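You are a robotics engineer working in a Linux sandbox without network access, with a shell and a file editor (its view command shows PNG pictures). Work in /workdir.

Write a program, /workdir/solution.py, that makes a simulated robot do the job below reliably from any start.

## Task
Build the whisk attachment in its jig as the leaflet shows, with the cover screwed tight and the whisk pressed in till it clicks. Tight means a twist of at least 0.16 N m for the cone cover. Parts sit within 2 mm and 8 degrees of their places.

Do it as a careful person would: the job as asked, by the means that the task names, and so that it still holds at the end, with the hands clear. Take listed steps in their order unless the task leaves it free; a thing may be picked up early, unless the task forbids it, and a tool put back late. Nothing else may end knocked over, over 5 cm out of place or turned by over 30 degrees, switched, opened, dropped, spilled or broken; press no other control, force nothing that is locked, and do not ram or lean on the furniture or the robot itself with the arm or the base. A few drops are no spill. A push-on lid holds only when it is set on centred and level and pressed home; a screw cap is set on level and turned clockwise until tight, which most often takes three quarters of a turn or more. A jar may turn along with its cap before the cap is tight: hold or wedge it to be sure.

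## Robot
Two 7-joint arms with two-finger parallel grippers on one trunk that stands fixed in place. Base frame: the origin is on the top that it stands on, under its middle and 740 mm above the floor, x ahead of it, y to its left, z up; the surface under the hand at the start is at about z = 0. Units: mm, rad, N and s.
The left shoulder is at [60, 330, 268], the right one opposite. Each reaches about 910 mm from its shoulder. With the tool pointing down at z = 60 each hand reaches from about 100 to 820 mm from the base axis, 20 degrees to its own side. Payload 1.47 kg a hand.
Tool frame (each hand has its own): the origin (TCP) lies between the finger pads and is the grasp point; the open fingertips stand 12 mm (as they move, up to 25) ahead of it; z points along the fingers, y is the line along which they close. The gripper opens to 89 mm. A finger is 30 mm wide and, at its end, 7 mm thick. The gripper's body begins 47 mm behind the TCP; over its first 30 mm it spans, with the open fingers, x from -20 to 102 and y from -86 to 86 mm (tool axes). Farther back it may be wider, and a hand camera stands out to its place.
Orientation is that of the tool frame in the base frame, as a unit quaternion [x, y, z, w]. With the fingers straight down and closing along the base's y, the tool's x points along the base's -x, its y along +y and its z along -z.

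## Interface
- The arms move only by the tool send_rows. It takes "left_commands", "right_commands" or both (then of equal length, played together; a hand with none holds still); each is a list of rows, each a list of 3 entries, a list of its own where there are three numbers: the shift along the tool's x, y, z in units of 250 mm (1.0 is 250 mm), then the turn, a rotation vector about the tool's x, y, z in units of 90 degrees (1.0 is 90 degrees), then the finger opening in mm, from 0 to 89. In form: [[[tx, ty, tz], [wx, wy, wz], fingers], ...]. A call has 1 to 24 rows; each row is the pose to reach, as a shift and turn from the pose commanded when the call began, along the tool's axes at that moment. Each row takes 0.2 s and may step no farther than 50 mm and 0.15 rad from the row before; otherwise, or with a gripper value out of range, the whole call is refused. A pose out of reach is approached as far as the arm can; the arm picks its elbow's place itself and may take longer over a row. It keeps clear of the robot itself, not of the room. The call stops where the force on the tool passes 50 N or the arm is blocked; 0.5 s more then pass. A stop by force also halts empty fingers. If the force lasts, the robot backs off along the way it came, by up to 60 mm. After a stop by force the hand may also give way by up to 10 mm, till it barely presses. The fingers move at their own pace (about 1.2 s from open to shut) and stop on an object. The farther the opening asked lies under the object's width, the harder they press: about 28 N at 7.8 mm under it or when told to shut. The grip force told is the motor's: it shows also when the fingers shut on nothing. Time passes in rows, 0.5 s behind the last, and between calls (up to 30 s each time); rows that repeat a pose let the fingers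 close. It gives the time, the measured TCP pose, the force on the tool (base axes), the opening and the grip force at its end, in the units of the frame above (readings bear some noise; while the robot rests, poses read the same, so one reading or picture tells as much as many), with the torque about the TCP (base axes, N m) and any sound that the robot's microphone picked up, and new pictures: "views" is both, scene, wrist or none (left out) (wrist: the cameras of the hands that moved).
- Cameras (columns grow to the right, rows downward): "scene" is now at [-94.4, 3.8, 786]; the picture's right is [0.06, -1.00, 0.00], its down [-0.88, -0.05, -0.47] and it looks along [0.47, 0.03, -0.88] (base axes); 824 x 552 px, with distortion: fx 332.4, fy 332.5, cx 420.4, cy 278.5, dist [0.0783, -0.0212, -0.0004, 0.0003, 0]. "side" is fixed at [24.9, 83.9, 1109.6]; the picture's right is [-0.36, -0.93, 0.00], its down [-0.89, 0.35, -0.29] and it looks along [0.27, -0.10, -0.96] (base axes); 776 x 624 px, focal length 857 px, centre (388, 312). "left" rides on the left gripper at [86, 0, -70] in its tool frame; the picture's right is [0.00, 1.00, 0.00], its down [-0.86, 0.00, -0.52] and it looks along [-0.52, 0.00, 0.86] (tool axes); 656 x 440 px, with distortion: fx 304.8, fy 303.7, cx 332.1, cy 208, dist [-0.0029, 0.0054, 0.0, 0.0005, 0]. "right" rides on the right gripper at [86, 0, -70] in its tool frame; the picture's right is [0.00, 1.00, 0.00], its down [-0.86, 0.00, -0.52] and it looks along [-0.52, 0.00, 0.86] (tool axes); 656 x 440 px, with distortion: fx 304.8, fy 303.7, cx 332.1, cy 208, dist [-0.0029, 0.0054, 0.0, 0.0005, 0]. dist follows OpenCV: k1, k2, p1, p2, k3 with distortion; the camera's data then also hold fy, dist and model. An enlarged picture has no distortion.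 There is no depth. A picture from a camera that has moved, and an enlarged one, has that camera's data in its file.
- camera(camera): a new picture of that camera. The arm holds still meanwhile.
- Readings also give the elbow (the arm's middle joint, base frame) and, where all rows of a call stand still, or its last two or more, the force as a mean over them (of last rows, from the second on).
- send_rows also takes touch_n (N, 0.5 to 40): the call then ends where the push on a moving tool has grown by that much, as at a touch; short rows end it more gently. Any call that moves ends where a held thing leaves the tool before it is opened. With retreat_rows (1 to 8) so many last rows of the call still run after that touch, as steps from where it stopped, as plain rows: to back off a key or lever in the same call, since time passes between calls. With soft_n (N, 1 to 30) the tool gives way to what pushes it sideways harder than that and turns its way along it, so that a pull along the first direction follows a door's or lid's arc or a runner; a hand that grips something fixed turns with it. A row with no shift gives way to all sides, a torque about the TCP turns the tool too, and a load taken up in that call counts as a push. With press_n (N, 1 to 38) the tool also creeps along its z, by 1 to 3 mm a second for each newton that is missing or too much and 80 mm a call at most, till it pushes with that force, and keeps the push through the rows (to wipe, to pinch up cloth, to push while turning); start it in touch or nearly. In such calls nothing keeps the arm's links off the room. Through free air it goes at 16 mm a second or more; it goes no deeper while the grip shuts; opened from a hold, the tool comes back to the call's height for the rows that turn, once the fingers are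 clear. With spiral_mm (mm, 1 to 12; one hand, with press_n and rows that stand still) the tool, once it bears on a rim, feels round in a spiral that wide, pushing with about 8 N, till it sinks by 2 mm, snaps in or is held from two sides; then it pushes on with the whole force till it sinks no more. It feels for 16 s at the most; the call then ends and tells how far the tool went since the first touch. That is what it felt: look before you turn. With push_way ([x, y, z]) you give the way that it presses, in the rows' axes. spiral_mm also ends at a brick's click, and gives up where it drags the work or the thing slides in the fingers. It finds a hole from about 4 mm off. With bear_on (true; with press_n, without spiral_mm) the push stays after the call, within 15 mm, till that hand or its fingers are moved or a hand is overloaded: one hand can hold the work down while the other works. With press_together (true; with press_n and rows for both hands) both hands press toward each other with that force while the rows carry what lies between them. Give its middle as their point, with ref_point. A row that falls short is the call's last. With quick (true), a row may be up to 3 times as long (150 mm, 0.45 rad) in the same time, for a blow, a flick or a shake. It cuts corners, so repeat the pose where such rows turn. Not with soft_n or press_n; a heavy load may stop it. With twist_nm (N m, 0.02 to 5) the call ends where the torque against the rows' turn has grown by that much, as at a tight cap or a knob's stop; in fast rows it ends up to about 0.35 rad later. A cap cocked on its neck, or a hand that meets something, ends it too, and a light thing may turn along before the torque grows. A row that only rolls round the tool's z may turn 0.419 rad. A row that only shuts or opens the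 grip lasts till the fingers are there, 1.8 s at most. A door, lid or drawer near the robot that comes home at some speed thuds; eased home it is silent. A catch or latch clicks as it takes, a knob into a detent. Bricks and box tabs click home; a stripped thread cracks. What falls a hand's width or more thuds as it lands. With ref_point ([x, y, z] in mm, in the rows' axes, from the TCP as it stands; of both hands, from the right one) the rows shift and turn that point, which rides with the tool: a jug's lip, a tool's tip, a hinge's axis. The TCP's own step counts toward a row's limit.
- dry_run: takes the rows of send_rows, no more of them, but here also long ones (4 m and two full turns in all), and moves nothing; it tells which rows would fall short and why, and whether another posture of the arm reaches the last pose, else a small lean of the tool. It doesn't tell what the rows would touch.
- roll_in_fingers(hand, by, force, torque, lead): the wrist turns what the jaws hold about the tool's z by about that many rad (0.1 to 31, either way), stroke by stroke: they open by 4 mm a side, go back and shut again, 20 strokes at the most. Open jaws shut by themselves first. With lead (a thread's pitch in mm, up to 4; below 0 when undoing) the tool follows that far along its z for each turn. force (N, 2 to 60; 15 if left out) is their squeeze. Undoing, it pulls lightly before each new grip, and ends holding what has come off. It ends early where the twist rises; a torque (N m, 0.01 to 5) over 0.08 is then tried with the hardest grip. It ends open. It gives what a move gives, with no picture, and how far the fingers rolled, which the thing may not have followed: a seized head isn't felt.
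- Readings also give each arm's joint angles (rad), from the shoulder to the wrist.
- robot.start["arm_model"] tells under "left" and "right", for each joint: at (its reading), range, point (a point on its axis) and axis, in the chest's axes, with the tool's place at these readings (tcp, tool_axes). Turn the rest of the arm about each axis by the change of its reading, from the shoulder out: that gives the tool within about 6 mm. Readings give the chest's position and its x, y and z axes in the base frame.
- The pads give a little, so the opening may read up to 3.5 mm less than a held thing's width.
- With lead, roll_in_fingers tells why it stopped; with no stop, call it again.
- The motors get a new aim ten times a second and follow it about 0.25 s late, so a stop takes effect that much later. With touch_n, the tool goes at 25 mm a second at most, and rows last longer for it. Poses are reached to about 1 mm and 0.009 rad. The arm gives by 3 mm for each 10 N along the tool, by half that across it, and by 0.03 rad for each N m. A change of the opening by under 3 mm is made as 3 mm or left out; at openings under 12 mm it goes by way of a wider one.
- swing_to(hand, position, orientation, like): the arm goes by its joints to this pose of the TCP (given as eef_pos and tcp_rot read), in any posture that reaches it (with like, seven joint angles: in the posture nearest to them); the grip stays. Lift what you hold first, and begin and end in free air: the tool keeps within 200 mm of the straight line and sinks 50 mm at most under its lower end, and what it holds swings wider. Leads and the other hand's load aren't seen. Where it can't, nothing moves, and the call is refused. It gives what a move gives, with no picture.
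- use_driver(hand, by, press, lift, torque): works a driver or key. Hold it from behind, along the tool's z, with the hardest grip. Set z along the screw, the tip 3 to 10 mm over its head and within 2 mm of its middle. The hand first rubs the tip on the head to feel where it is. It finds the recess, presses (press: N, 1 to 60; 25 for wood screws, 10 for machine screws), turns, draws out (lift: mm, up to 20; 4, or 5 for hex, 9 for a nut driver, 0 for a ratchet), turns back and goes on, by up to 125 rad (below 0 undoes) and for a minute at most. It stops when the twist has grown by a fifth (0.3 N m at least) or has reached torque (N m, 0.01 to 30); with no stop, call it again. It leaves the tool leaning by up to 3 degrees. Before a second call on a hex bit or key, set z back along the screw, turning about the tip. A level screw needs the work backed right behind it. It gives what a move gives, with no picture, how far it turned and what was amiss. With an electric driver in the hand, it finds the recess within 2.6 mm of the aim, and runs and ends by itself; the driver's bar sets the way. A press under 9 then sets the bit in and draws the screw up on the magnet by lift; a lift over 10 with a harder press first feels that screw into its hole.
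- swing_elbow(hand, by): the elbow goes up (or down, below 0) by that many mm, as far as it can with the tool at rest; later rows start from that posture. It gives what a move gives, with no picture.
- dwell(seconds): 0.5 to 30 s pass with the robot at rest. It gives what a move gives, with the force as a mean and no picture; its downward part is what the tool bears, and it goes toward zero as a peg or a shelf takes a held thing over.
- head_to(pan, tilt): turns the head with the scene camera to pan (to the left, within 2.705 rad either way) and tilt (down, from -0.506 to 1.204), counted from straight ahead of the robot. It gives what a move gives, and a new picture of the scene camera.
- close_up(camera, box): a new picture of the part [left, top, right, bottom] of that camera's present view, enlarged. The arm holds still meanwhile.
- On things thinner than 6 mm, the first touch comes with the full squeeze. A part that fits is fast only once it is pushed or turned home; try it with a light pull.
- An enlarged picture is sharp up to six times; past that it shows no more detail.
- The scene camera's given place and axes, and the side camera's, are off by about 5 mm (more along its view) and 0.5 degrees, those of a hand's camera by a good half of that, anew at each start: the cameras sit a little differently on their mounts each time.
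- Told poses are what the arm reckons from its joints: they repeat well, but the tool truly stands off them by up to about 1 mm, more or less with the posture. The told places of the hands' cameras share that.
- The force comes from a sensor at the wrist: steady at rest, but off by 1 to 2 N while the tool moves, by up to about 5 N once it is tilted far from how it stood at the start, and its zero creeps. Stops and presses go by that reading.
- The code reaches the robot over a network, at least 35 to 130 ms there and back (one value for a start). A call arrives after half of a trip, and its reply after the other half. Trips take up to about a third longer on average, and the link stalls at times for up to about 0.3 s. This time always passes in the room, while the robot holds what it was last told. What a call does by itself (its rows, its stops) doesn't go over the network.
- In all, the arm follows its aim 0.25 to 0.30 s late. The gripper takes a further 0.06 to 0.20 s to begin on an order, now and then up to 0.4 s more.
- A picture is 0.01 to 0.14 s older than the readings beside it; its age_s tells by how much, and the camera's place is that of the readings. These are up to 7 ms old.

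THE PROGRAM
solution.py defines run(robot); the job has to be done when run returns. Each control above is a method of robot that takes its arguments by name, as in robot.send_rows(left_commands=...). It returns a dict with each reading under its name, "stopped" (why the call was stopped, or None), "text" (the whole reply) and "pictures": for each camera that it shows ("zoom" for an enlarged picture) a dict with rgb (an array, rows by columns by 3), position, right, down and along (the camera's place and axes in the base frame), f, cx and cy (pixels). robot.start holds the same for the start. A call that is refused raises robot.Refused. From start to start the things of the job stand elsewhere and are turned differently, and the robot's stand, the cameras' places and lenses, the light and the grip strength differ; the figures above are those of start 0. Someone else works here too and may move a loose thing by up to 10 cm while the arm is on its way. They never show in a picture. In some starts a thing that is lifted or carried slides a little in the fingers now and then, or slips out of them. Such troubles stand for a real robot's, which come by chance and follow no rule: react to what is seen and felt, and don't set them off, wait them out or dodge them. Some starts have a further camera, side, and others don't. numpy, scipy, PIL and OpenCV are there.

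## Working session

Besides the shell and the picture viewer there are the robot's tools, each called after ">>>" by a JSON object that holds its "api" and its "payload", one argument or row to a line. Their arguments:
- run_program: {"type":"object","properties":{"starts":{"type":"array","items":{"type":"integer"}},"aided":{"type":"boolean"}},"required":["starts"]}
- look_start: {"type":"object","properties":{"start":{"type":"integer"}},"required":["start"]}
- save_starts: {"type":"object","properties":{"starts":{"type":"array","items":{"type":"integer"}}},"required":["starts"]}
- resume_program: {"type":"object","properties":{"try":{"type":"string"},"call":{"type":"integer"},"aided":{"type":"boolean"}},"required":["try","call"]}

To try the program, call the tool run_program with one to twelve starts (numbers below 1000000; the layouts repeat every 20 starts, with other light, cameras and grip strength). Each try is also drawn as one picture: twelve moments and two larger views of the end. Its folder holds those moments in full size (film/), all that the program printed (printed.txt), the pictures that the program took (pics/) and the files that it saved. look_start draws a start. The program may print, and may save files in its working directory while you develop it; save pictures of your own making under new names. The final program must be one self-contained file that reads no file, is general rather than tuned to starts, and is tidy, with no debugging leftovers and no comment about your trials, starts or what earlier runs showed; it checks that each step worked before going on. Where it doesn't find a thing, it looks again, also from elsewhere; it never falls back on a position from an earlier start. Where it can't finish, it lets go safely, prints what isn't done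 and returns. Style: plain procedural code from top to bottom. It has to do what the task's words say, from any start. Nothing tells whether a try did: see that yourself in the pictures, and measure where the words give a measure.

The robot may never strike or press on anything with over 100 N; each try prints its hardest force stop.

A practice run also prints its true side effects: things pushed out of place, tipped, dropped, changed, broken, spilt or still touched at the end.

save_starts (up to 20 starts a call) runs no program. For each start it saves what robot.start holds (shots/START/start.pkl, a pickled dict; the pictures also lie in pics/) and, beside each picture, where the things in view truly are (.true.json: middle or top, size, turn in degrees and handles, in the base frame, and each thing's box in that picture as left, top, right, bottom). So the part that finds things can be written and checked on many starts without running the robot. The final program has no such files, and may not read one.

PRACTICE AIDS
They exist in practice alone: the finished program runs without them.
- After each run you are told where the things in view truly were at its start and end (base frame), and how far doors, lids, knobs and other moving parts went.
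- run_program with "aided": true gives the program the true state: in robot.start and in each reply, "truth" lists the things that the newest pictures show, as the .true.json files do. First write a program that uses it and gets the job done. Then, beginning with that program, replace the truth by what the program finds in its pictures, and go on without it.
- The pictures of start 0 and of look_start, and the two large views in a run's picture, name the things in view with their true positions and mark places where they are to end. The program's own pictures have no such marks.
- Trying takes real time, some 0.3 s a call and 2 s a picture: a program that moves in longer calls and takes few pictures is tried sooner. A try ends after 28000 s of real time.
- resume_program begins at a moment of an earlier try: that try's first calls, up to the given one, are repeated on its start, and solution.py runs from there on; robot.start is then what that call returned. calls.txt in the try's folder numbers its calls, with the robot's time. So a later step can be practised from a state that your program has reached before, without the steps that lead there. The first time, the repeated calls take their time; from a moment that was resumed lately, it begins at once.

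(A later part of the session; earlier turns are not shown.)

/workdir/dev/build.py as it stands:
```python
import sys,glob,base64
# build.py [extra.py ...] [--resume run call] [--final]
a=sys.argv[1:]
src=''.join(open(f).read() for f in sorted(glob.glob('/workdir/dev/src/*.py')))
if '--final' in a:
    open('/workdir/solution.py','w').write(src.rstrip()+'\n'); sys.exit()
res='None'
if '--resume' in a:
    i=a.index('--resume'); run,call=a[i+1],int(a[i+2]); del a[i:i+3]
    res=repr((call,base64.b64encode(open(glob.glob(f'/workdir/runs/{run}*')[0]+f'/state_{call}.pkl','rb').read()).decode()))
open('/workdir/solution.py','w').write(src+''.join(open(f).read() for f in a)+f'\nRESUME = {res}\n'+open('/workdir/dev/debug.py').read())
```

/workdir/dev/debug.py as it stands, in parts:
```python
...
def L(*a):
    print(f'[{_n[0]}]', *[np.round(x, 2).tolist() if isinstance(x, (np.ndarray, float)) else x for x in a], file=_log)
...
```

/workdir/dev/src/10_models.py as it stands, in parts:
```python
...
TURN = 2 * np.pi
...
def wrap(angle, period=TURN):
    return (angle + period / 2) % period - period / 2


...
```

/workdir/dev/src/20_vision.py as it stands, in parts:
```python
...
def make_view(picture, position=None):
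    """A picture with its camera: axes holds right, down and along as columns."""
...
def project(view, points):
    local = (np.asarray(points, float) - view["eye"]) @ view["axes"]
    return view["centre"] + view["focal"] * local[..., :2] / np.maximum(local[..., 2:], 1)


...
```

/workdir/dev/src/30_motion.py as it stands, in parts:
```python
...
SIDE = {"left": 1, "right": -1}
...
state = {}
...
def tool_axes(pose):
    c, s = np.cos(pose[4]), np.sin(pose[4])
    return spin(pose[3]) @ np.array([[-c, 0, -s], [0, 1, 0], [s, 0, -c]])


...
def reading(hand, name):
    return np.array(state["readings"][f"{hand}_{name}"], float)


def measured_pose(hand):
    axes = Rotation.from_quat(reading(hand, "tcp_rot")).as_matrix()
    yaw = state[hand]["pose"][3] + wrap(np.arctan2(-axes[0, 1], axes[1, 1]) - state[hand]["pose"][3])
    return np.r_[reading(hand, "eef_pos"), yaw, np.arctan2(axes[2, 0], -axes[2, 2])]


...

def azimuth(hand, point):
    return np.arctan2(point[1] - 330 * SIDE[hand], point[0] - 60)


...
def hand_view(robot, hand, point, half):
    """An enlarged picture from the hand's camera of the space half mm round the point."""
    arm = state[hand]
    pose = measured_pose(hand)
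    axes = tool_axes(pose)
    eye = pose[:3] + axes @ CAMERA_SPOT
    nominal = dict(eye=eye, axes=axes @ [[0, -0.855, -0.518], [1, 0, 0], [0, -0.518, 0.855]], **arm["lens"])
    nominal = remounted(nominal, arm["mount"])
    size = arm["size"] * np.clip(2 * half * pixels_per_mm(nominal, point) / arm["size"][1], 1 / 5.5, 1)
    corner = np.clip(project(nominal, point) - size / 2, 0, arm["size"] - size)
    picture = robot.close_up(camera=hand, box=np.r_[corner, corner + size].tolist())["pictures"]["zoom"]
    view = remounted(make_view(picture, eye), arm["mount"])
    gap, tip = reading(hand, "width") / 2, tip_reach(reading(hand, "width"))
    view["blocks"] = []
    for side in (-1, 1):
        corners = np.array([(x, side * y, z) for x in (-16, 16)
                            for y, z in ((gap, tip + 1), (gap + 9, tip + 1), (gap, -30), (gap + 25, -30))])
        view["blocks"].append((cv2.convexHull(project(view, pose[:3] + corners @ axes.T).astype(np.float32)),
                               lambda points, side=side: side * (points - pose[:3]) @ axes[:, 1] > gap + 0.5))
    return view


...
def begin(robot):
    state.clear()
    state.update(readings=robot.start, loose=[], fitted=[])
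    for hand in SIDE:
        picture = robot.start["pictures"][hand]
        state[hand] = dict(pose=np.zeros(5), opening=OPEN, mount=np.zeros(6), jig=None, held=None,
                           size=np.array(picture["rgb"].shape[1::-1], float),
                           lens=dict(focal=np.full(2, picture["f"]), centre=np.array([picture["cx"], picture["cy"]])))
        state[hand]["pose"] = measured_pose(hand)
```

```bash
cd /workdir && grep -v "fit .* jig" runs/010_start18/log.txt | sed -n '12,400p' | cut -c1-210
```

```text
[18] mount [0.47, -2.58, -2.43, -5.34, -3.5, -0.23] [379.19, -0.18, 8.0] yaw 0.0 tilt 0.0
[18] MARK cup
[19] send l 30.7 [436.7, 118.0, 74.3] y10.7 l0.2 F [0.1, -0.2, -0.1] Tz 0.01 w 66.0  
[20]    fit 17 cup [435.7, 117.92, 0.77] yaw 19.7 tilt 0.1 moved [-0.68, -0.15, 0.77] share 0.85
[21] send l 32.3 [436.6, 118.2, 52.9] y10.7 l0.1 F [0.3, 0.1, 0.0] Tz 0.02 w 66.0  
[22] send l 33.5 [435.6, 117.4, 38.6] y10.6 l-0.0 F [0.0, -0.3, -0.3] Tz 0.0 w 66.0 {'touch_n': 4} 
[23] send l 35.4 [435.6, 117.5, 38.6] y10.6 l-0.0 F [0.2, -0.1, 0.2] Tz 0.0 w 51.6  
[23] held0 [-0.18, 0.39, 37.83] yaw 25.4 tilt 179.9
[24] send l 38.8 [385.2, 34.7, 65.1] y80.8 l-0.2 F [0.3, -0.1, -0.3] Tz 0.0 w 51.6  
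[25]    fit 18 cup [385.04, 34.42, 27.28] yaw 89.8 tilt 0.1 moved [-0.07, -0.15, 0.01] share 0.79
[25] held [0.42, 0.12, 37.81] yaw -93.7 tilt 179.9 vs guess [0.18, -0.63, 0.01] -0.05
[27] send l 40.5 [379.4, 0.3, 57.9] y80.9 l-0.2 F [0.2, -0.4, -0.5] Tz 0.01 w 51.6  
[27] aim error [0.12, -0.05, 0.09, -0.0, -0.16]
[28] send l 42.2 [379.7, 0.1, 46.4] y80.9 l-0.2 F [0.5, -0.1, 0.6] Tz 0.0 w 51.6 {'touch_n': 6} stopped in row 5 (left hand): TOUCH
[28] part bottom [379.54, -0.19, 8.59] target [379.1, -0.05, 7.74]
[29] send l 43.4 [379.7, 0.1, 46.4] y80.9 l-0.2 F [0.2, -0.2, 0.1] Tz 0.01 w 56.0  
[30] send l 44.8 [385.1, 34.1, 82.1] y80.9 l-0.2 F [0.2, -0.2, -0.1] Tz -0.01 w 56.0  
[31]    fit 20 cup [379.13, -0.25, 9.44] yaw 149.7 tilt 0.0 moved [-0.02, -0.55, 1.7] share 0.79
[31] MARK bush
[32] send l 48.6 [329.8, 430.6, 279.7] y59.9 l-0.0 F [0.2, -0.1, -0.1] Tz 0.0 w 56.0  
[33] send r 52.0 [341.4, -185.7, 58.3] y-13.0 l-0.1 F [-0.3, -0.2, 0.0] Tz 0.01 w 34.1  
[34]    fit 21 bush [341.16, -186.52, 0.44] yaw -0.0 tilt 0.0 moved [-0.36, -0.03, 0.44] share 0.95
[35] send r 52.9 [342.4, -187.5, 39.6] y-13.0 l-0.1 F [-0.5, -0.4, 0.0] Tz 0.01 w 34.1  
[36] send r 53.9 [342.9, -187.6, 29.8] y-13.0 l-0.1 F [-0.1, 0.0, 0.1] Tz 0.01 w 34.1 {'touch_n': 4} 
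[37] send r 55.5 [342.7, -187.6, 29.7] y-13.0 l-0.1 F [-0.1, 0.0, 0.4] Tz 0.02 w 20.0  
[37] held0 [1.77, 0.7, 29.26] yaw -76.8 tilt 180.0
[38] send r 58.0 [415.4, -17.3, 72.3] y-24.4 l0.0 F [0.3, -0.1, 0.0] Tz 0.01 w 20.0  
[39]    fit 22 bush [413.52, -17.41, 43.42] yaw -11.4 tilt 0.2 moved [-0.39, 0.17, 0.38] share 0.94
[39] held [1.66, -0.88, 28.88] yaw 48.4 tilt 179.8 vs guess [-0.56, -1.49, 0.38] -0.0
[40]    fit 23 cup [380.94, -0.15, 7.92] yaw 89.7 tilt 0.0 moved [-0.11, 0.3, -0.08] share 0.53
[41] send r 59.9 [385.9, -1.4, 63.4] y-24.4 l0.0 F [0.0, -0.1, 0.5] Tz 0.01 w 20.0  
[41] aim error [3.08, -1.37, -1.48, -0.2, 0.02]
[42] send r 61.5 [383.6, -0.7, 56.9] y-24.4 l0.0 F [-1.1, 0.5, 0.0] Tz 0.0 w 20.0 {'touch_n': 6} stopped in row 5 (right hand): TOUCH
[42] part bottom [381.72, -0.81, 28.02] target [380.94, -0.15, 23.7]
[43] send r 62.7 [384.5, -0.5, 58.0] y-24.4 l0.0 F [-1.5, -0.4, 2.7] Tz 0.0 w 24.8  
[44] send r 64.1 [413.5, -16.6, 74.7] y-24.4 l0.0 F [-0.6, 0.0, -0.1] Tz 0.0 w 24.8  
[45]    fit 24 bush [381.07, -0.71, 25.23] yaw -0.0 tilt 0.0 moved [-0.72, 0.19, 1.53] share 0.93
[45] MARK sun pinion
[46] send r 66.4 [455.4, -92.2, 79.4] y-8.9 l-0.2 F [-0.2, 0.3, 0.2] Tz 0.01 w 28.9  
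[47]    fit 25 sun pinion [457.24, -93.26, 0.25] yaw 13.7 tilt 0.0 moved [-0.1, -0.09, 0.25] share 0.9
[48] send r 67.3 [456.6, -93.0, 60.3] y-8.9 l-0.0 F [-0.3, -0.4, 0.2] Tz 0.0 w 28.9  
[49] send r 68.5 [457.4, -93.1, 45.7] y-8.9 l-0.0 F [0.1, -0.1, -0.1] Tz 0.02 w 28.9 {'touch_n': 4} 
[50] send r 70.1 [457.4, -93.1, 45.7] y-8.9 l-0.0 F [0.2, 0.1, -0.2] Tz 0.02 w 12.7  
[50] held0 [0.15, -0.19, 45.45] yaw -15.6 tilt 180.0
[51] send r 72.3 [411.9, -15.0, 90.6] y-24.4 l-0.2 F [0.2, 0.2, -0.2] Tz 0.01 w 12.7  
[52]    fit 26 sun pinion [411.88, -15.43, 46.13] yaw -2.3 tilt 0.6 moved [-0.92, 0.54, 0.98] share 0.66
[52] held [-0.03, -0.4, 44.47] yaw -119.9 tilt 179.5 vs guess [0.08, -0.27, 0.98] -0.53
[53]    fit 27 bush [381.16, -0.3, 25.39] yaw -0.0 tilt 0.0 moved [-0.39, 0.33, 1.69] share 0.97
[54] send r 73.9 [381.2, -0.2, 81.4] y-24.4 l-0.2 F [0.1, 0.2, -0.1] Tz 0.01 w 12.7  
[54] aim error [-0.09, -0.27, -0.07, -0.2, -0.16]
[55] send r 75.9 [381.6, 0.7, 63.2] y-24.4 l-0.3 F [0.7, -1.3, 4.0] Tz 0.01 w 12.7 {'touch_n': 6} 
[55] part bottom [381.66, 0.24, 18.73] target [381.16, -0.3, 17.7]
[56] send r 77.7 [381.5, 0.7, 63.2] y-24.4 l-0.2 F [0.0, -0.4, 0.3] Tz 0.0 w 17.6  
[57] send r 79.1 [411.9, -15.0, 101.8] y-24.0 l0.2 F [-0.4, 0.2, 0.1] Tz 0.0 w 17.6  
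[58]    fit 28 sun pinion [381.06, 0.27, 18.92] yaw -1.4 tilt 0.0 moved [-0.61, 0.17, 1.22] share 0.99
[58] MARK carrier
[59] send r 82.6 [330.3, -430.5, 278.9] y-59.9 l-0.0 F [-0.5, 0.0, 0.2] Tz 0.01 w 17.6  
[60] send l 86.2 [345.8, 117.2, 71.8] y3.2 l-0.0 F [0.2, -0.2, 0.0] Tz 0.0 w 51.2  
[61]    fit 29 carrier [346.02, 117.07, 0.19] yaw 34.0 tilt 0.0 moved [0.02, 0.07, 0.19] share 0.89
[62] send l 87.6 [345.4, 117.4, 51.5] y3.2 l-0.0 F [0.0, -0.2, 0.1] Tz 0.0 w 51.2  
[63] send l 89.4 [346.1, 117.7, 26.2] y3.2 l-0.0 F [0.3, -0.2, -0.3] Tz 0.0 w 51.2 {'touch_n': 4} 
[64] send l 90.9 [345.9, 117.8, 26.4] y3.2 l-0.0 F [-0.3, 0.0, 0.1] Tz 0.0 w 36.4  
[64] held0 [-0.07, -0.73, 26.21] yaw 174.0 tilt 180.0
[65] send l 93.5 [409.3, -17.3, 83.7] y-30.9 l-0.1 F [0.2, -0.3, -0.7] Tz 0.0 w 36.4  
[66]    fit 30 carrier [409.92, -17.17, 57.99] yaw 0.1 tilt 0.3 moved [-0.44, 0.44, 0.5] share 0.81
[66] held [-0.42, 0.43, 25.71] yaw -129.6 tilt 179.8 vs guess [0.9, 0.82, 0.5] 0.18
[67]    fit 31 sun pinion [380.48, 0.78, 18.02] yaw -1.5 tilt 0.0 moved [-0.14, 0.14, 0.32] share 0.96
[68] send l 95.2 [379.0, 1.0, 74.9] y-30.9 l-0.1 F [0.2, -0.3, -0.2] Tz 0.0 w 36.4  
[68] aim error [-0.9, 0.37, -1.81, -0.09, -0.11]
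[69] send l 97.5 [379.5, 0.9, 57.1] y-30.9 l-0.1 F [-0.2, -0.1, 0.7] Tz 0.0 w 36.4 {'touch_n': 6} stopped in row 8 (left hand): TOUCH
[69] part bottom [380.12, 1.03, 31.39] target [380.48, 0.78, 28.6]
[70] send l 98.8 [379.5, 0.9, 57.0] y-30.9 l-0.1 F [0.0, -0.3, -0.2] Tz 0.0 w 41.6  
[71] send l 100.2 [409.3, -16.6, 89.3] y-30.9 l-0.1 F [0.1, -0.3, -0.1] Tz 0.0 w 41.6  
[72]    fit 32 carrier [380.02, 1.42, 29.61] yaw 0.3 tilt 0.0 moved [-0.63, 0.35, 1.01] share 0.9
[72] MARK planet
[73] send l 103.5 [200.7, 78.2, 60.5] y-21.0 l0.1 F [0.3, -0.5, -0.1] Tz 0.0 w 28.3  
[74]    fit 33 planet [201.1, 77.27, 0.14] yaw 20.0 tilt 0.0 moved [-0.02, -0.04, 0.14] share 1.0
[75] send l 104.5 [201.0, 78.0, 41.4] y-21.0 l0.1 F [0.4, -0.6, -0.4] Tz 0.01 w 28.3  
[76] send l 105.6 [201.2, 77.7, 30.2] y-21.0 l0.1 F [0.1, -0.3, -0.4] Tz 0.01 w 28.3 {'touch_n': 4} 
[77] send l 107.0 [201.2, 77.7, 30.2] y-21.0 l0.1 F [0.0, -0.3, -0.3] Tz 0.0 w 12.7  
[77] held0 [-0.13, -0.43, 30.06] yaw 40.0 tilt 179.9
[78] send l 109.8 [410.5, 15.1, 92.9] y24.1 l0.1 F [-0.2, -0.3, -0.5] Tz 0.0 w 12.7  
[79]    fit 34 planet [410.11, 15.31, 62.87] yaw 62.9 tilt 1.9 moved [-0.47, 0.25, 0.03] share 0.93
[79] held [0.2, 0.35, 30.03] yaw -139.4 tilt 178.1 vs guess [-0.62, 0.58, 0.03] -2.21
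[80]    fit 35 sun pinion [379.76, 0.51, 18.69] yaw -1.4 tilt 0.0 moved [-0.53, -0.12, 0.99] share 0.99
[80]    fit 36 carrier [379.74, 1.33, 29.6] yaw 0.3 tilt 0.1 moved [-0.49, -0.32, 1.0] share 0.9
[81] send l 112.1 [393.0, 1.7, 85.0] y44.5 l-0.1 F [0.0, -0.4, -0.4] Tz 0.0 w 12.7  
[81] aim error [-0.33, 0.48, -0.03, -0.19, -0.11]
[82] send l 113.7 [393.0, 2.0, 72.4] y44.5 l-0.1 F [0.1, -0.1, -0.1] Tz 0.0 w 12.7 {'touch_n': 6} 
[82] part bottom [392.65, 2.15, 42.37] target [392.94, 1.33, 36.0]
[83] send l 115.0 [393.0, 2.0, 72.5] y44.5 l-0.1 F [0.1, -0.2, 0.0] Tz 0.0 w 17.9  
[84] send l 116.8 [410.0, 15.0, 93.4] y23.8 l0.0 F [0.0, -0.2, -0.2] Tz 0.0 w 17.9  
[85]    fit 37 planet [392.79, 2.23, 37.12] yaw 21.1 tilt 0.0 moved [-0.42, -0.16, 1.12] share 0.94
[85] MARK planet
[86] send l 120.3 [330.1, 430.5, 281.2] y59.8 l-0.3 F [0.1, -0.5, -0.1] Tz -0.01 w 17.9  
[87] send r 124.7 [264.0, 20.9, 58.8] y19.8 l0.2 F [-0.4, 0.1, 0.4] Tz 0.01 w 27.6  
[88]    fit 38 planet [266.99, 22.55, 0.2] yaw 7.0 tilt 0.0 moved [-0.1, 0.17, 0.2] share 1.0
[89] send r 125.7 [265.6, 21.3, 39.4] y19.7 l0.3 F [0.2, -0.3, 0.3] Tz 0.0 w 27.6  
[90] send r 126.9 [266.0, 21.3, 28.9] y19.8 l0.2 F [-0.7, -0.3, -0.2] Tz 0.01 w 27.6 {'touch_n': 4} 
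[91] send r 128.4 [266.0, 21.3, 28.9] y19.8 l0.2 F [-0.4, 0.0, -0.2] Tz 0.01 w 13.3  
[91] held0 [-1.46, 0.84, 28.69] yaw -12.5 tilt 179.8
[92] send r 131.3 [410.0, -16.0, 89.8] y-24.2 l0.2 F [0.2, 0.0, 0.0] Tz 0.0 w 13.3  
[93]    fit 39 planet [410.51, -16.94, 62.09] yaw -35.7 tilt 3.0 moved [-1.08, 0.05, 0.99] share 0.9
[93] held [-0.95, -0.64, 27.7] yaw 164.2 tilt 177.0 vs guess [-1.07, -1.15, 0.99] 1.31
[94]    fit 40 sun pinion [381.12, 0.24, 19.23] yaw -1.1 tilt 0.0 moved [-0.65, 0.42, 1.53] share 0.96
[94]    fit 41 carrier [381.26, 0.81, 30.58] yaw 3.8 tilt 0.0 moved [-0.36, 0.56, 1.98] share 0.84
[95] send r 133.8 [393.6, 1.2, 80.4] y-57.2 l0.1 F [-0.2, -0.1, 0.5] Tz 0.0 w 13.3  
[95] aim error [-0.88, -0.79, -2.3, 0.04, 0.15]
[96] send r 135.4 [394.2, 1.7, 75.8] y-57.2 l0.1 F [-0.3, 0.2, 1.7] Tz 0.01 w 13.3 {'touch_n': 6} stopped in row 4 (right hand): TOUCH
[96] part bottom [394.13, 0.61, 48.09] target [394.46, 0.84, 36.0]
[97] send r 136.8 [394.2, 1.7, 75.7] y-57.2 l0.1 F [-0.1, -0.1, 0.3] Tz 0.01 w 17.9  
[98] send r 138.7 [409.4, -15.6, 91.4] y-24.2 l0.2 F [-0.3, -0.1, 0.4] Tz 0.0 w 17.9  
[99]    fit 42 planet [396.67, 3.25, 35.57] yaw 10.8 tilt 0.0 moved [0.25, -0.28, -0.43] share 0.26
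[99] MARK planet
[100] send r 141.1 [375.1, -123.3, 60.2] y-6.4 l0.1 F [-0.4, 0.1, -0.1] Tz 0.01 w 27.9  
[101]    fit 43 planet [377.24, -123.29, 0.21] yaw 16.2 tilt 0.0 moved [0.0, -0.14, 0.21] share 1.0
[102] send r 142.1 [376.3, -124.2, 41.2] y-6.4 l0.1 F [-0.3, 0.6, 0.1] Tz 0.0 w 27.9  
[103] send r 143.3 [376.5, -124.0, 31.2] y-6.4 l0.1 F [-0.7, 0.2, -0.2] Tz 0.01 w 27.9 {'touch_n': 4} 
[104] send r 144.9 [376.5, -124.0, 31.2] y-6.4 l0.1 F [-0.5, 0.0, -0.1] Tz 0.01 w 12.7  
[104] held0 [-0.71, 0.79, 30.99] yaw 22.7 tilt 179.9
[105] send r 147.1 [410.6, -15.9, 93.5] y-23.9 l-0.0 F [-0.4, 0.2, 0.6] Tz -0.01 w 12.7  
[106]    fit 44 planet [410.29, -16.74, 63.23] yaw 2.0 tilt 2.8 moved [-0.85, -0.26, 0.72] share 0.92
[106] held [-0.04, -0.89, 30.27] yaw -161.5 tilt 177.2 vs guess [-1.3, -1.27, 0.72] 3.33
[107]    fit 45 sun pinion [381.01, 0.16, 18.96] yaw -1.1 tilt 0.0 moved [-0.45, 0.2, 1.26] share 0.97
[107]    fit 46 carrier [381.05, 0.1, 30.31] yaw 2.3 tilt 0.0 moved [-0.61, 0.54, 1.71] share 0.78
[108] send r 149.1 [394.0, 0.6, 87.4] y-40.0 l0.1 F [-0.6, 0.1, 4.1] Tz 0.01 w 12.7  
[108] aim error [-0.8, -0.24, 2.13, 0.12, 0.11]
[109] send r 150.2 [394.5, 1.0, 87.4] y-40.0 l0.3 F [-0.5, 0.6, 2.0] Tz 0.0 w 12.7 {'touch_n': 6} stopped in row 3 (right hand): TOUCH
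[109] part bottom [393.85, 0.38, 57.13] target [394.25, 0.14, 36.0]
[110] send r 151.7 [394.4, 0.3, 87.0] y-40.0 l0.2 F [-0.6, -0.3, 0.0] Tz 0.01 w 17.9  
[111] send r 153.2 [410.1, -16.3, 94.0] y-24.2 l0.1 F [-0.4, 0.1, -0.1] Tz 0.0 w 17.9  
[112]    fit 47 planet [395.5, -0.83, 36.16] yaw 10.5 tilt 0.0 moved [-0.5, 0.09, 0.16] share 0.32
[112] MARK ring gear
[113] send r 157.3 [331.2, -430.2, 280.7] y-59.6 l0.1 F [0.0, -0.1, 0.0] Tz 0.0 w 17.9  
[114] send l 159.7 [320.2, 397.8, 68.9] y54.3 l-0.3 F [-0.1, -0.4, 0.0] Tz 0.0 w 60.8  
[115]    fit 48 ring gear [318.68, 397.63, 0.27] yaw 7.5 tilt 0.0 moved [-0.17, -0.19, 0.27] share 1.0
[116] send l 160.7 [318.7, 398.4, 48.4] y54.4 l-0.3 F [0.0, -0.2, 0.1] Tz 0.01 w 60.8  
[117] send l 162.1 [319.0, 398.5, 32.5] y54.4 l-0.3 F [-0.1, -0.2, -0.1] Tz 0.0 w 60.8 {'touch_n': 4} 
[118] send l 164.0 [319.0, 398.3, 32.5] y54.4 l-0.3 F [0.0, -0.5, 0.1] Tz 0.0 w 46.4  
[118] held0 [0.87, -0.12, 32.23] yaw -45.5 tilt 179.7
[119] send l 167.4 [411.2, 14.4, 95.3] y23.9 l-0.2 F [0.1, -0.4, -0.1] Tz 0.0 w 46.4  
[120]    fit 49 ring gear [410.5, 14.17, 63.26] yaw -22.8 tilt 0.6 moved [-0.38, -0.34, 0.19] share 0.96
[120] held [0.86, 0.08, 32.04] yaw -119.2 tilt 179.3 vs guess [-0.07, 0.19, 0.19] 0.24
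[121]    fit 50 sun pinion [379.72, 0.75, 18.35] yaw -1.2 tilt 0.0 moved [-0.44, -0.16, 0.65] share 0.92
[121]    fit 51 planet [393.61, 1.19, 36.0] yaw 20.2 tilt 0.0 moved [0.46, 0.37, 0.0] share 0.36
[121]    fit 52 planet [374.8, 13.1, 35.44] yaw -1.4 tilt 0.0 moved [0.1, 0.1, -0.56] share 0.39
[121]    fit 53 planet [375.78, -10.82, 35.66] yaw 0.8 tilt 0.0 moved [0.38, 0.09, -0.34] share 0.33
[121] ring phases [-3.16, -1.21, 3.55]
[122] send l 169.3 [381.4, 2.0, 87.3] y23.4 l-0.2 F [-0.1, -0.4, -0.3] Tz 0.0 w 46.4  
[122] aim error [-0.81, 0.57, 0.26, -0.26, -0.25]
[123] send l 172.2 [381.1, 1.3, 61.6] y23.4 l-0.2 F [-0.1, -0.6, 0.8] Tz 0.0 w 46.4 {'touch_n': 6} stopped in row 10 (left hand): TOUCH
[123] part bottom [380.41, 1.08, 29.56] target [381.4, 1.16, 28.6]
[124] send l 173.4 [381.3, 2.3, 61.3] y23.4 l-0.2 F [0.0, -0.3, 0.1] Tz 0.0 w 51.6  
[125] send l 174.8 [411.0, 15.1, 95.5] y23.8 l-0.3 F [0.1, -0.3, -0.3] Tz 0.0 w 51.6  
[126]    fit 54 ring gear [379.95, 1.07, 29.48] yaw 7.3 tilt 0.0 moved [-0.26, -0.25, 0.88] share 0.87
[126] MARK spindle
[127] send l 178.9 [330.8, 429.6, 280.5] y59.7 l0.1 F [-0.1, -0.4, -0.3] Tz -0.01 w 51.6  
[128] send r 182.7 [273.8, -100.8, 91.1] y7.2 l0.4 F [-0.3, -0.2, -0.1] Tz 0.0 w 26.0  
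[129]    fit 55 spindle [277.29, -100.8, 0.33] yaw 56.4 tilt 0.0 moved [-0.35, -0.01, 0.33] share 0.84
[130] send r 184.0 [275.1, -102.1, 72.7] y7.2 l0.4 F [0.0, 0.0, 0.2] Tz 0.01 w 26.0  
[131] send r 186.4 [274.4, -102.4, 47.8] y7.2 l0.2 F [-0.2, 0.2, 0.2] Tz 0.01 w 26.0 {'touch_n': 4} 
[132] send r 187.8 [274.4, -102.3, 47.8] y7.2 l0.2 F [0.1, 0.0, -0.1] Tz 0.01 w 11.6  
[132] held0 [-3.25, 1.13, 47.46] yaw 58.0 tilt 179.8
[133] send r 190.2 [409.1, -14.1, 110.6] y-24.2 l0.2 F [-0.5, 0.1, -0.6] Tz 0.01 w 11.6  
[134]    fit 56 spindle [411.56, -15.64, 63.76] yaw 24.4 tilt 0.4 moved [-0.17, 0.12, 0.63] share 0.79
[134] held [-3.04, -0.4, 46.83] yaw 52.6 tilt 179.4 vs guess [-0.82, -1.31, 0.63] -0.51
[135]    fit 57 sun pinion [381.0, 0.66, 19.4] yaw -1.6 tilt 0.0 moved [-0.7, 0.14, 1.7] share 0.94
[135]    fit 58 planet [394.23, -4.03, 35.96] yaw 9.4 tilt 0.0 moved [0.07, -0.15, -0.04] share 0.36
[135]    fit 59 planet [373.57, 10.67, 36.21] yaw 4.9 tilt 0.0 moved [0.13, -0.02, 0.21] share 0.33
[135]    fit 60 planet [377.08, -13.1, 35.37] yaw 6.3 tilt 0.0 moved [0.32, -0.26, -0.63] share 0.37
[136] send r 192.3 [380.4, 1.3, 104.2] y-48.3 l0.1 F [-1.0, 0.3, 5.5] Tz 0.01 w 11.6  
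[136] aim error [0.5, 0.92, 2.37, -0.05, 0.09]
[137] send r 193.6 [380.3, 1.0, 104.1] y-48.4 l0.1 F [-0.2, 0.2, 1.1] Tz 0.01 w 11.6 {'touch_n': 6} stopped in row 3 (right hand): TOUCH
[137] part bottom [381.94, -1.45, 57.26] target [381.63, -2.16, 46.6]
[138] send r 194.8 [380.1, 0.9, 103.8] y-48.4 l-0.2 F [-0.9, -0.3, 0.8] Tz 0.01 w 17.2  
[139] send r 196.6 [408.6, -14.1, 146.2] y-24.4 l0.1 F [-0.4, 0.1, -0.1] Tz 0.01 w 17.2  
[140]    fit 61 spindle [380.03, 1.19, 46.4] yaw 36.0 tilt 0.0 moved [0.06, -0.64, -0.2] share 0.12
[140] MARK spacer
[141] send r 199.6 [230.0, -46.8, 58.1] y19.0 l0.1 F [-0.3, 0.1, -0.3] Tz 0.02 w 32.0  
[142]    fit 62 spacer [231.43, -46.58, 0.47] yaw -0.0 tilt 0.0 moved [-0.2, -0.13, 0.47] share 0.88
[143] send r 200.4 [231.7, -46.0, 38.6] y19.0 l0.1 F [-0.7, -0.2, 0.3] Tz 0.01 w 32.0  
[144] send r 201.7 [231.7, -46.4, 27.3] y19.0 l0.1 F [-0.6, 0.2, 0.0] Tz 0.01 w 32.0 {'touch_n': 4} 
[145] send r 203.2 [231.7, -46.4, 27.3] y19.0 l0.1 F [-0.6, 0.2, -0.1] Tz 0.01 w 17.9  
[145] held0 [0.27, -0.08, 26.83] yaw -15.4 tilt 179.9
[146] send r 206.2 [412.9, -14.5, 125.9] y-24.3 l-0.2 F [-0.4, -0.1, 0.3] Tz 0.01 w 17.9  
[147]    fit 63 spacer [412.52, -14.37, 99.95] yaw -43.3 tilt 0.5 moved [-1.11, 0.55, 0.88] share 0.81
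[147] held [0.5, -0.04, 25.95] yaw -36.3 tilt 179.8 vs guess [-0.2, 0.13, 0.88] -0.0
[148]    fit 64 spindle [380.12, 1.68, 46.65] yaw 78.0 tilt 0.0 moved [0.1, 0.01, 0.05] share 0.11
[149] send r 208.0 [380.7, 1.8, 117.4] y-24.1 l-0.1 F [-0.3, 0.0, 0.0] Tz 0.01 w 17.9  
[149] aim error [0.1, 0.29, 0.25, 0.05, -0.11]
[150] send r 209.2 [380.4, 2.9, 115.1] y-24.2 l-0.1 F [-0.3, -0.5, 2.2] Tz 0.0 w 17.9 {'touch_n': 6} stopped in row 3 (right hand): TOUCH
[150] part bottom [379.97, 3.05, 89.15] target [380.12, 1.68, 54.2]
[151] send r 210.4 [381.1, 1.8, 115.5] y-24.2 l-0.0 F [-0.5, 0.2, 1.4] Tz 0.0 w 22.8  
[152] send r 211.8 [413.0, -14.5, 125.3] y-24.2 l-0.1 F [-0.6, 0.2, 0.1] Tz 0.01 w 22.8  
[153]    fit 65 spacer [384.48, 3.03, 53.98] yaw 0.0 tilt 0.0 moved [0.31, -0.31, -0.22] share 0.22
[153] MARK bearing
[154] send r 214.1 [490.2, -9.8, 57.3] y-3.6 l0.1 F [-0.3, -0.1, 0.2] Tz 0.0 w 36.0  
[155]    fit 66 bearing [491.11, -9.89, 0.64] yaw -0.0 tilt 0.1 moved [-0.29, 0.21, 0.64] share 0.91
[156] send r 215.0 [490.5, -9.4, 39.0] y-3.6 l0.1 F [-0.3, 0.1, 0.2] Tz 0.0 w 36.0  
[157] send r 216.2 [491.6, -9.5, 26.8] y-3.6 l0.1 F [-0.5, 0.0, 0.2] Tz 0.01 w 36.0 {'touch_n': 4} 
[158] send r 217.6 [491.3, -9.5, 26.7] y-3.6 l0.1 F [-0.4, 0.1, 0.2] Tz 0.01 w 21.6  
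[158] held0 [0.11, -0.4, 26.06] yaw 1.6 tilt 179.8
[159] send r 220.0 [412.8, -13.7, 125.1] y-24.0 l-0.0 F [-0.1, 0.3, -0.3] Tz 0.0 w 21.6  
[160]    fit 67 bearing [412.69, -14.18, 99.77] yaw -20.5 tilt 0.6 moved [-0.88, 0.31, 0.74] share 0.87
[160] held [-0.07, -0.48, 25.33] yaw 75.2 tilt 179.4 vs guess [0.14, -0.16, 0.74] 0.0
[161]    fit 68 spindle [376.7, -2.52, 46.94] yaw 78.0 tilt 0.0 moved [-0.37, -0.09, 0.34] share 0.13
[162] send r 221.7 [377.2, -1.3, 116.8] y-24.0 l-0.0 F [-0.5, 0.0, 0.0] Tz 0.01 w 21.6  
[162] aim error [0.37, 0.74, 0.27, 0.16, -0.05]
[163] send r 223.0 [377.0, -0.7, 114.5] y-24.0 l-0.0 F [-0.5, -0.2, 1.1] Tz 0.01 w 21.6 {'touch_n': 6} stopped in row 4 (right hand): TOUCH
[163] part bottom [376.89, -1.18, 89.17] target [376.7, -2.52, 62.2]
[164] send r 224.2 [376.9, -1.4, 114.4] y-24.0 l-0.0 F [-0.6, 0.0, 0.3] Tz 0.01 w 26.8  
[165] send r 225.6 [412.6, -14.7, 124.9] y-24.0 l-0.0 F [-0.5, 0.1, 0.0] Tz 0.01 w 26.8  
[166]    fit 69 bearing [378.7, -4.96, 61.87] yaw 0.0 tilt 0.0 moved [0.23, -0.07, -0.33] share 0.21
[166] MARK cover
[167] send r 229.5 [329.9, -428.3, 280.7] y-59.9 l-0.1 F [-0.1, 0.3, 0.4] Tz 0.0 w 26.8  
[168] send l 233.4 [298.5, 235.4, 102.9] y18.2 l-0.0 F [0.0, -0.6, 0.1] Tz 0.0 w 72.4  
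[169]    fit 70 cover [296.86, 235.19, 0.06] yaw -0.0 tilt 0.1 moved [-0.14, -0.22, 0.06] share 0.85
[170] send l 234.4 [296.6, 234.9, 79.8] y18.2 l0.1 F [-0.1, -0.4, -0.3] Tz 0.0 w 72.4  
[171] send l 237.0 [297.4, 235.4, 33.1] y18.2 l-0.0 F [0.1, -0.5, 0.0] Tz 0.0 w 72.4 {'touch_n': 4} 
[172] send l 238.6 [297.2, 235.3, 33.1] y18.2 l-0.0 F [-0.2, -0.5, 0.6] Tz 0.01 w 58.4  
[172] held0 [0.35, 0.0, 33.04] yaw -41.6 tilt 179.9
[173] send l 241.5 [411.1, 14.1, 133.2] y23.9 l0.2 F [-0.3, -0.4, 0.0] Tz 0.0 w 58.4  
[174]    fit 71 cover [411.2, 14.02, 99.87] yaw 5.7 tilt 0.2 moved [0.51, 0.1, -0.29] share 0.83
[174] held [-0.16, -0.12, 33.33] yaw 69.3 tilt 179.8 vs guess [0.51, 0.1, -0.29] -0.0
[175]    fit 72 spindle [376.45, 2.03, 46.48] yaw 66.0 tilt 0.0 moved [0.08, 0.05, -0.12] share 0.21
[176] send l 243.3 [375.3, 2.4, 125.7] y23.9 l0.2 F [0.2, -0.5, -0.4] Tz 0.0 w 58.4  
[176] aim error [-0.96, 0.33, 1.17, -0.13, 0.16]
[177] send l 247.2 [374.7, 0.7, 85.2] y23.7 l0.4 F [-1.3, -1.2, 1.0] Tz 0.0 w 58.4 {'touch_n': 6} stopped in row 17 (left hand): TOUCH
[177] part bottom [374.66, 0.56, 51.87] target [376.45, 2.03, 22.3]
[177] MARK cover on
```

```bash
cd /workdir && python3 - <<'E'
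s=open('dev/src/30_motion.py').read()
a=s.index("def measured_pose(hand):"); b=s.index("def azimuth(")
new='''def measured_frame(hand):
    return reading(hand, "eef_pos"), Rotation.from_quat(reading(hand, "tcp_rot")).as_matrix()


def here(hand):
    """The hand's measured pose, its yaw counted on past whole turns."""
    position, axes = measured_frame(hand)
    yaw = state[hand]["yaw"] + wrap(np.arctan2(-axes[0, 1], axes[1, 1]) - state[hand]["yaw"])
    return np.r_[position, yaw, np.arctan2(axes[2, 0], -axes[2, 2])]


def rows_for(hand, poses, opening):
    position, axes = measured_frame(hand)
    return [[((pose[:3] - position) @ axes / 250).tolist(),
             (Rotation.from_matrix(axes.T @ tool_axes(pose)).as_rotvec() / (TURN / 4)).tolist(), float(opening)]
            for pose in poses]


def send(robot, hand, rows, **options):
    """Plays the rows and gives why they were stopped, if they were."""
    state["readings"] = robot.send_rows(**{f"{hand}_commands": rows}, **options)
    state[hand].update(opening=rows[-1][2], yaw=here(hand)[3])
    return state["readings"]["stopped"]


def path(start, goals, step):
    poses = []
    for goal in goals:
        change = np.array(goal, float) - start
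        count = int(np.ceil(max(np.linalg.norm(change[:3]) / step, np.hypot(change[3], change[4]) / 0.135, 1)))
        poses += [start + change * (k + 1) / count for k in range(count)]
        start = poses[-1]
    return poses


def move(robot, hand, goals, opening=None, step=42.0, rest=0, **options):
    """Goes through the goals in straight lines and rests for some rows.  Gives why it was stopped, if it was."""
    opening = state[hand]["opening"] if opening is None else opening
    poses = path(here(hand), goals, step)
    poses += poses[-1:] * rest
    for first in range(0, len(poses), 22):
        stopped = send(robot, hand, rows_for(hand, poses[first:first + 22], opening), **options)
        if stopped:
            return stopped
    return None


def settle(robot, hand, goal, within=0.35):
    """Corrects what the arm missed of the goal."""
    for _ in range(4):
        if np.abs((here(hand) - goal) * [1, 1, 0.5, 50, 50]).max() < within or move(robot, hand, [goal], rest=2):
            break


def raised(pose, by):
    return pose + [0, 0, by, 0, 0]


def still(opening, count=2):
    return [[[0, 0, 0], [0, 0, 0], float(opening)]] * count


def reachable(robot, hand, goals, opening):
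    """Whether the arm can go through the goals, as far as its joints and the robot's own body go."""
    poses = path(here(hand), goals, 150.0)
    poses = [poses[k] for k in sorted({*range(len(poses) - 1, -1, -(len(poses) // 23 + 1))})]
    return robot.dry_run(**{f"{hand}_commands": rows_for(hand, poses, opening)})


'''
s=s[:a]+new+s[b:]
s=s.replace("pose = measured_pose(hand)","pose = here(hand)")
s=s.replace("dict(pose=np.zeros(5), opening","dict(yaw=0.0, opening").replace('''        state[hand]["pose"] = measured_pose(hand)\n''','')
open('dev/src/30_motion.py','w').write(s)
E
cat > dev/x2.py <<'E'

def park(robot, hand):
    p = here(hand)
    move(robot, hand, [np.r_[p[:2], max(p[2], 200), p[3:]], np.r_[330, 430*SIDE[hand], 280, np.radians(60)*SIDE[hand], 0]])
def run(robot):
    begin(robot); R = np.radians
    park(robot, 'left'); park(robot, 'right')
    import json
    spots = [(97,53,33),(79,-54,29),(95,112,33),(81,36,27),(96,48,29),(68,-115,29),(119,112,38),(81,-252,45),(125,242,27),(133,-233,30),(119,-211,45),(117,220,38),(137,-262,27),(173,252,30),(637,-396,47),(60,-60,28),(50,-180,28),(160,-330,28),(700,-300,28)]
    for sp in spots:
        for hand in SIDE:
            out = ''
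            for k in range(11):
                yaw = azimuth(hand, sp) + SIDE[hand]*R(15 + 32*k)
                r = robot._r.dry_run(**{hand + '_commands': rows_for(hand, [q for q in np.linspace(here(hand), np.r_[sp[:2], 160, yaw, 0], 9)[1:]] + [np.r_[sp[:2], 90, yaw, 0], np.r_[sp, yaw, 0]], 40)})
                ok = 'short' not in r['text']
                out += '#' if ok else '.'
                if k in (0, 5) and sp in spots[:2] + spots[7:8]: L(sp, hand, k, {q: w for q, w in r.items() if q != 'pictures'})
            L(sp, hand, 'az %.0f' % np.degrees(azimuth(hand, sp)), out)
    goal = np.r_[380, 0, 120, R(-25), 0]
    move(robot, 'right', [goal + [35, -15, 20, 0, 0]], rest=2)
    for d in ([35, -15, 20], [0, 35, 20], [-30, 0, 20]):
        move(robot, 'right', [goal + np.r_[d, 0, 0]]); move(robot, 'right', [goal], rest=2)
        for k in range(3): move(robot, 'right', [goal], rest=2)
        send(robot, 'right', still(89, 5))
        move(robot, 'right', [raised(goal, -20)], step=3, touch_n=5)
    goal = np.r_[300, 0, 300, R(-90), R(90)]
    move(robot, 'right', [goal], rest=2)
    for w in (89, 45, 15):
        send(robot, 'right', still(w))
        p = robot.camera(camera='scene')['pictures']['scene']; v = make_view(p); c = project(v, goal[:3] - [0, 50, 0])
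        p = robot.close_up(camera='scene', box=[c[0] - 110, c[1] - 74, c[0] + 110, c[1] + 74])['pictures']['zoom']
        pickle.dump((p, measured_frame('right'), reading('right', 'width')), open(f'grip{w}.pkl', 'wb'))
    L(reading('right', 'joint angles'), reading('right', 'elbow'))
    move(robot, 'right', [np.r_[300, 0, 300, R(-90), R(75)], np.r_[380, 0, 110, R(-90), R(75)]], rest=2)
    L(reading('right', 'joint angles'), reading('right', 'elbow'))
    robot.camera(camera='scene'); robot.camera(camera='left')
    move(robot, 'right', [np.r_[380, 0, 250, R(-90), R(75)]])
    send(robot, 'right', still(15, 3), press_n=3)
E
python3 dev/build.py dev/x2.py
```

```text
(no output)
```

>>> {"api": "run_program", "payload": {
  "starts": [18]
}}

```text
start 18: the program ran to its end; ended at 80 s after 457 calls; force stops 0; side effects: none; picture: runs/011_start18/film.png
truly, at the start (base frame, mm): gearbox cup middle [436.0, 118.0, 12.0], turned -160.0 degrees; wide bush middle [340.0, -185.0, 4.0], turned 43.0 degrees; sun pinion middle [456.0, -92.0, 15.0], turned -46.0 degrees; planet carrier middle [346.0, 117.0, 11.0], turned 64.0 degrees; planet gear middle [201.0, 77.0, 5.0], turned -55.0 degrees; planet gear middle [265.0, 22.0, 5.0], turned 112.0 degrees; planet gear middle [376.0, -123.0, 5.0], turned 91.0 degrees; ring gear middle [320.0, 397.0, 9.0], turned 143.0 degrees; output spindle middle [276.0, -100.0, 20.0], turned 86.0 degrees; spacer middle [230.0, -47.0, 4.0], turned -106.0 degrees; spindle bearing middle [490.0, -10.0, 4.0], turned -85.0 degrees; cone cover middle [298.0, 235.0, 26.0], turned -150.0 degrees; splash seal middle [282.0, 61.0, 4.0], turned 25.0 degrees; balloon whisk middle [265.0, -365.0, 15.0], turned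 -106.0 degrees; whisk holder middle [450.0, -200.0, 8.0], turned -90.0 degrees; leaflet middle [628.0, 17.0, 133.0], turned -89.0 degrees
truly, at the end (base frame, mm): gearbox cup middle [436.0, 118.0, 12.0], turned -160.0 degrees; wide bush middle [340.0, -185.0, 4.0], turned 43.0 degrees; sun pinion middle [456.0, -92.0, 15.0], turned -46.0 degrees; planet carrier middle [346.0, 117.0, 11.0], turned 64.0 degrees; planet gear middle [201.0, 77.0, 5.0], turned -55.0 degrees; planet gear middle [265.0, 22.0, 5.0], turned 112.0 degrees; planet gear middle [376.0, -123.0, 5.0], turned 91.0 degrees; ring gear middle [320.0, 397.0, 9.0], turned 143.0 degrees; output spindle middle [276.0, -100.0, 20.0], turned 86.0 degrees; spacer middle [230.0, -47.0, 4.0], turned -106.0 degrees; spindle bearing middle [490.0, -10.0, 4.0], turned -85.0 degrees; cone cover middle [298.0, 235.0, 26.0], turned -150.0 degrees; splash seal middle [282.0, 61.0, 4.0], turned 25.0 degrees; balloon whisk middle [265.0, -365.0, 15.0], turned -106.0 degrees; leaflet middle [628.0, 17.0, 133.0], turned -89.0 degrees; whisk holder middle [450.0, -200.0, 8.0], turned -90.0 degrees
```

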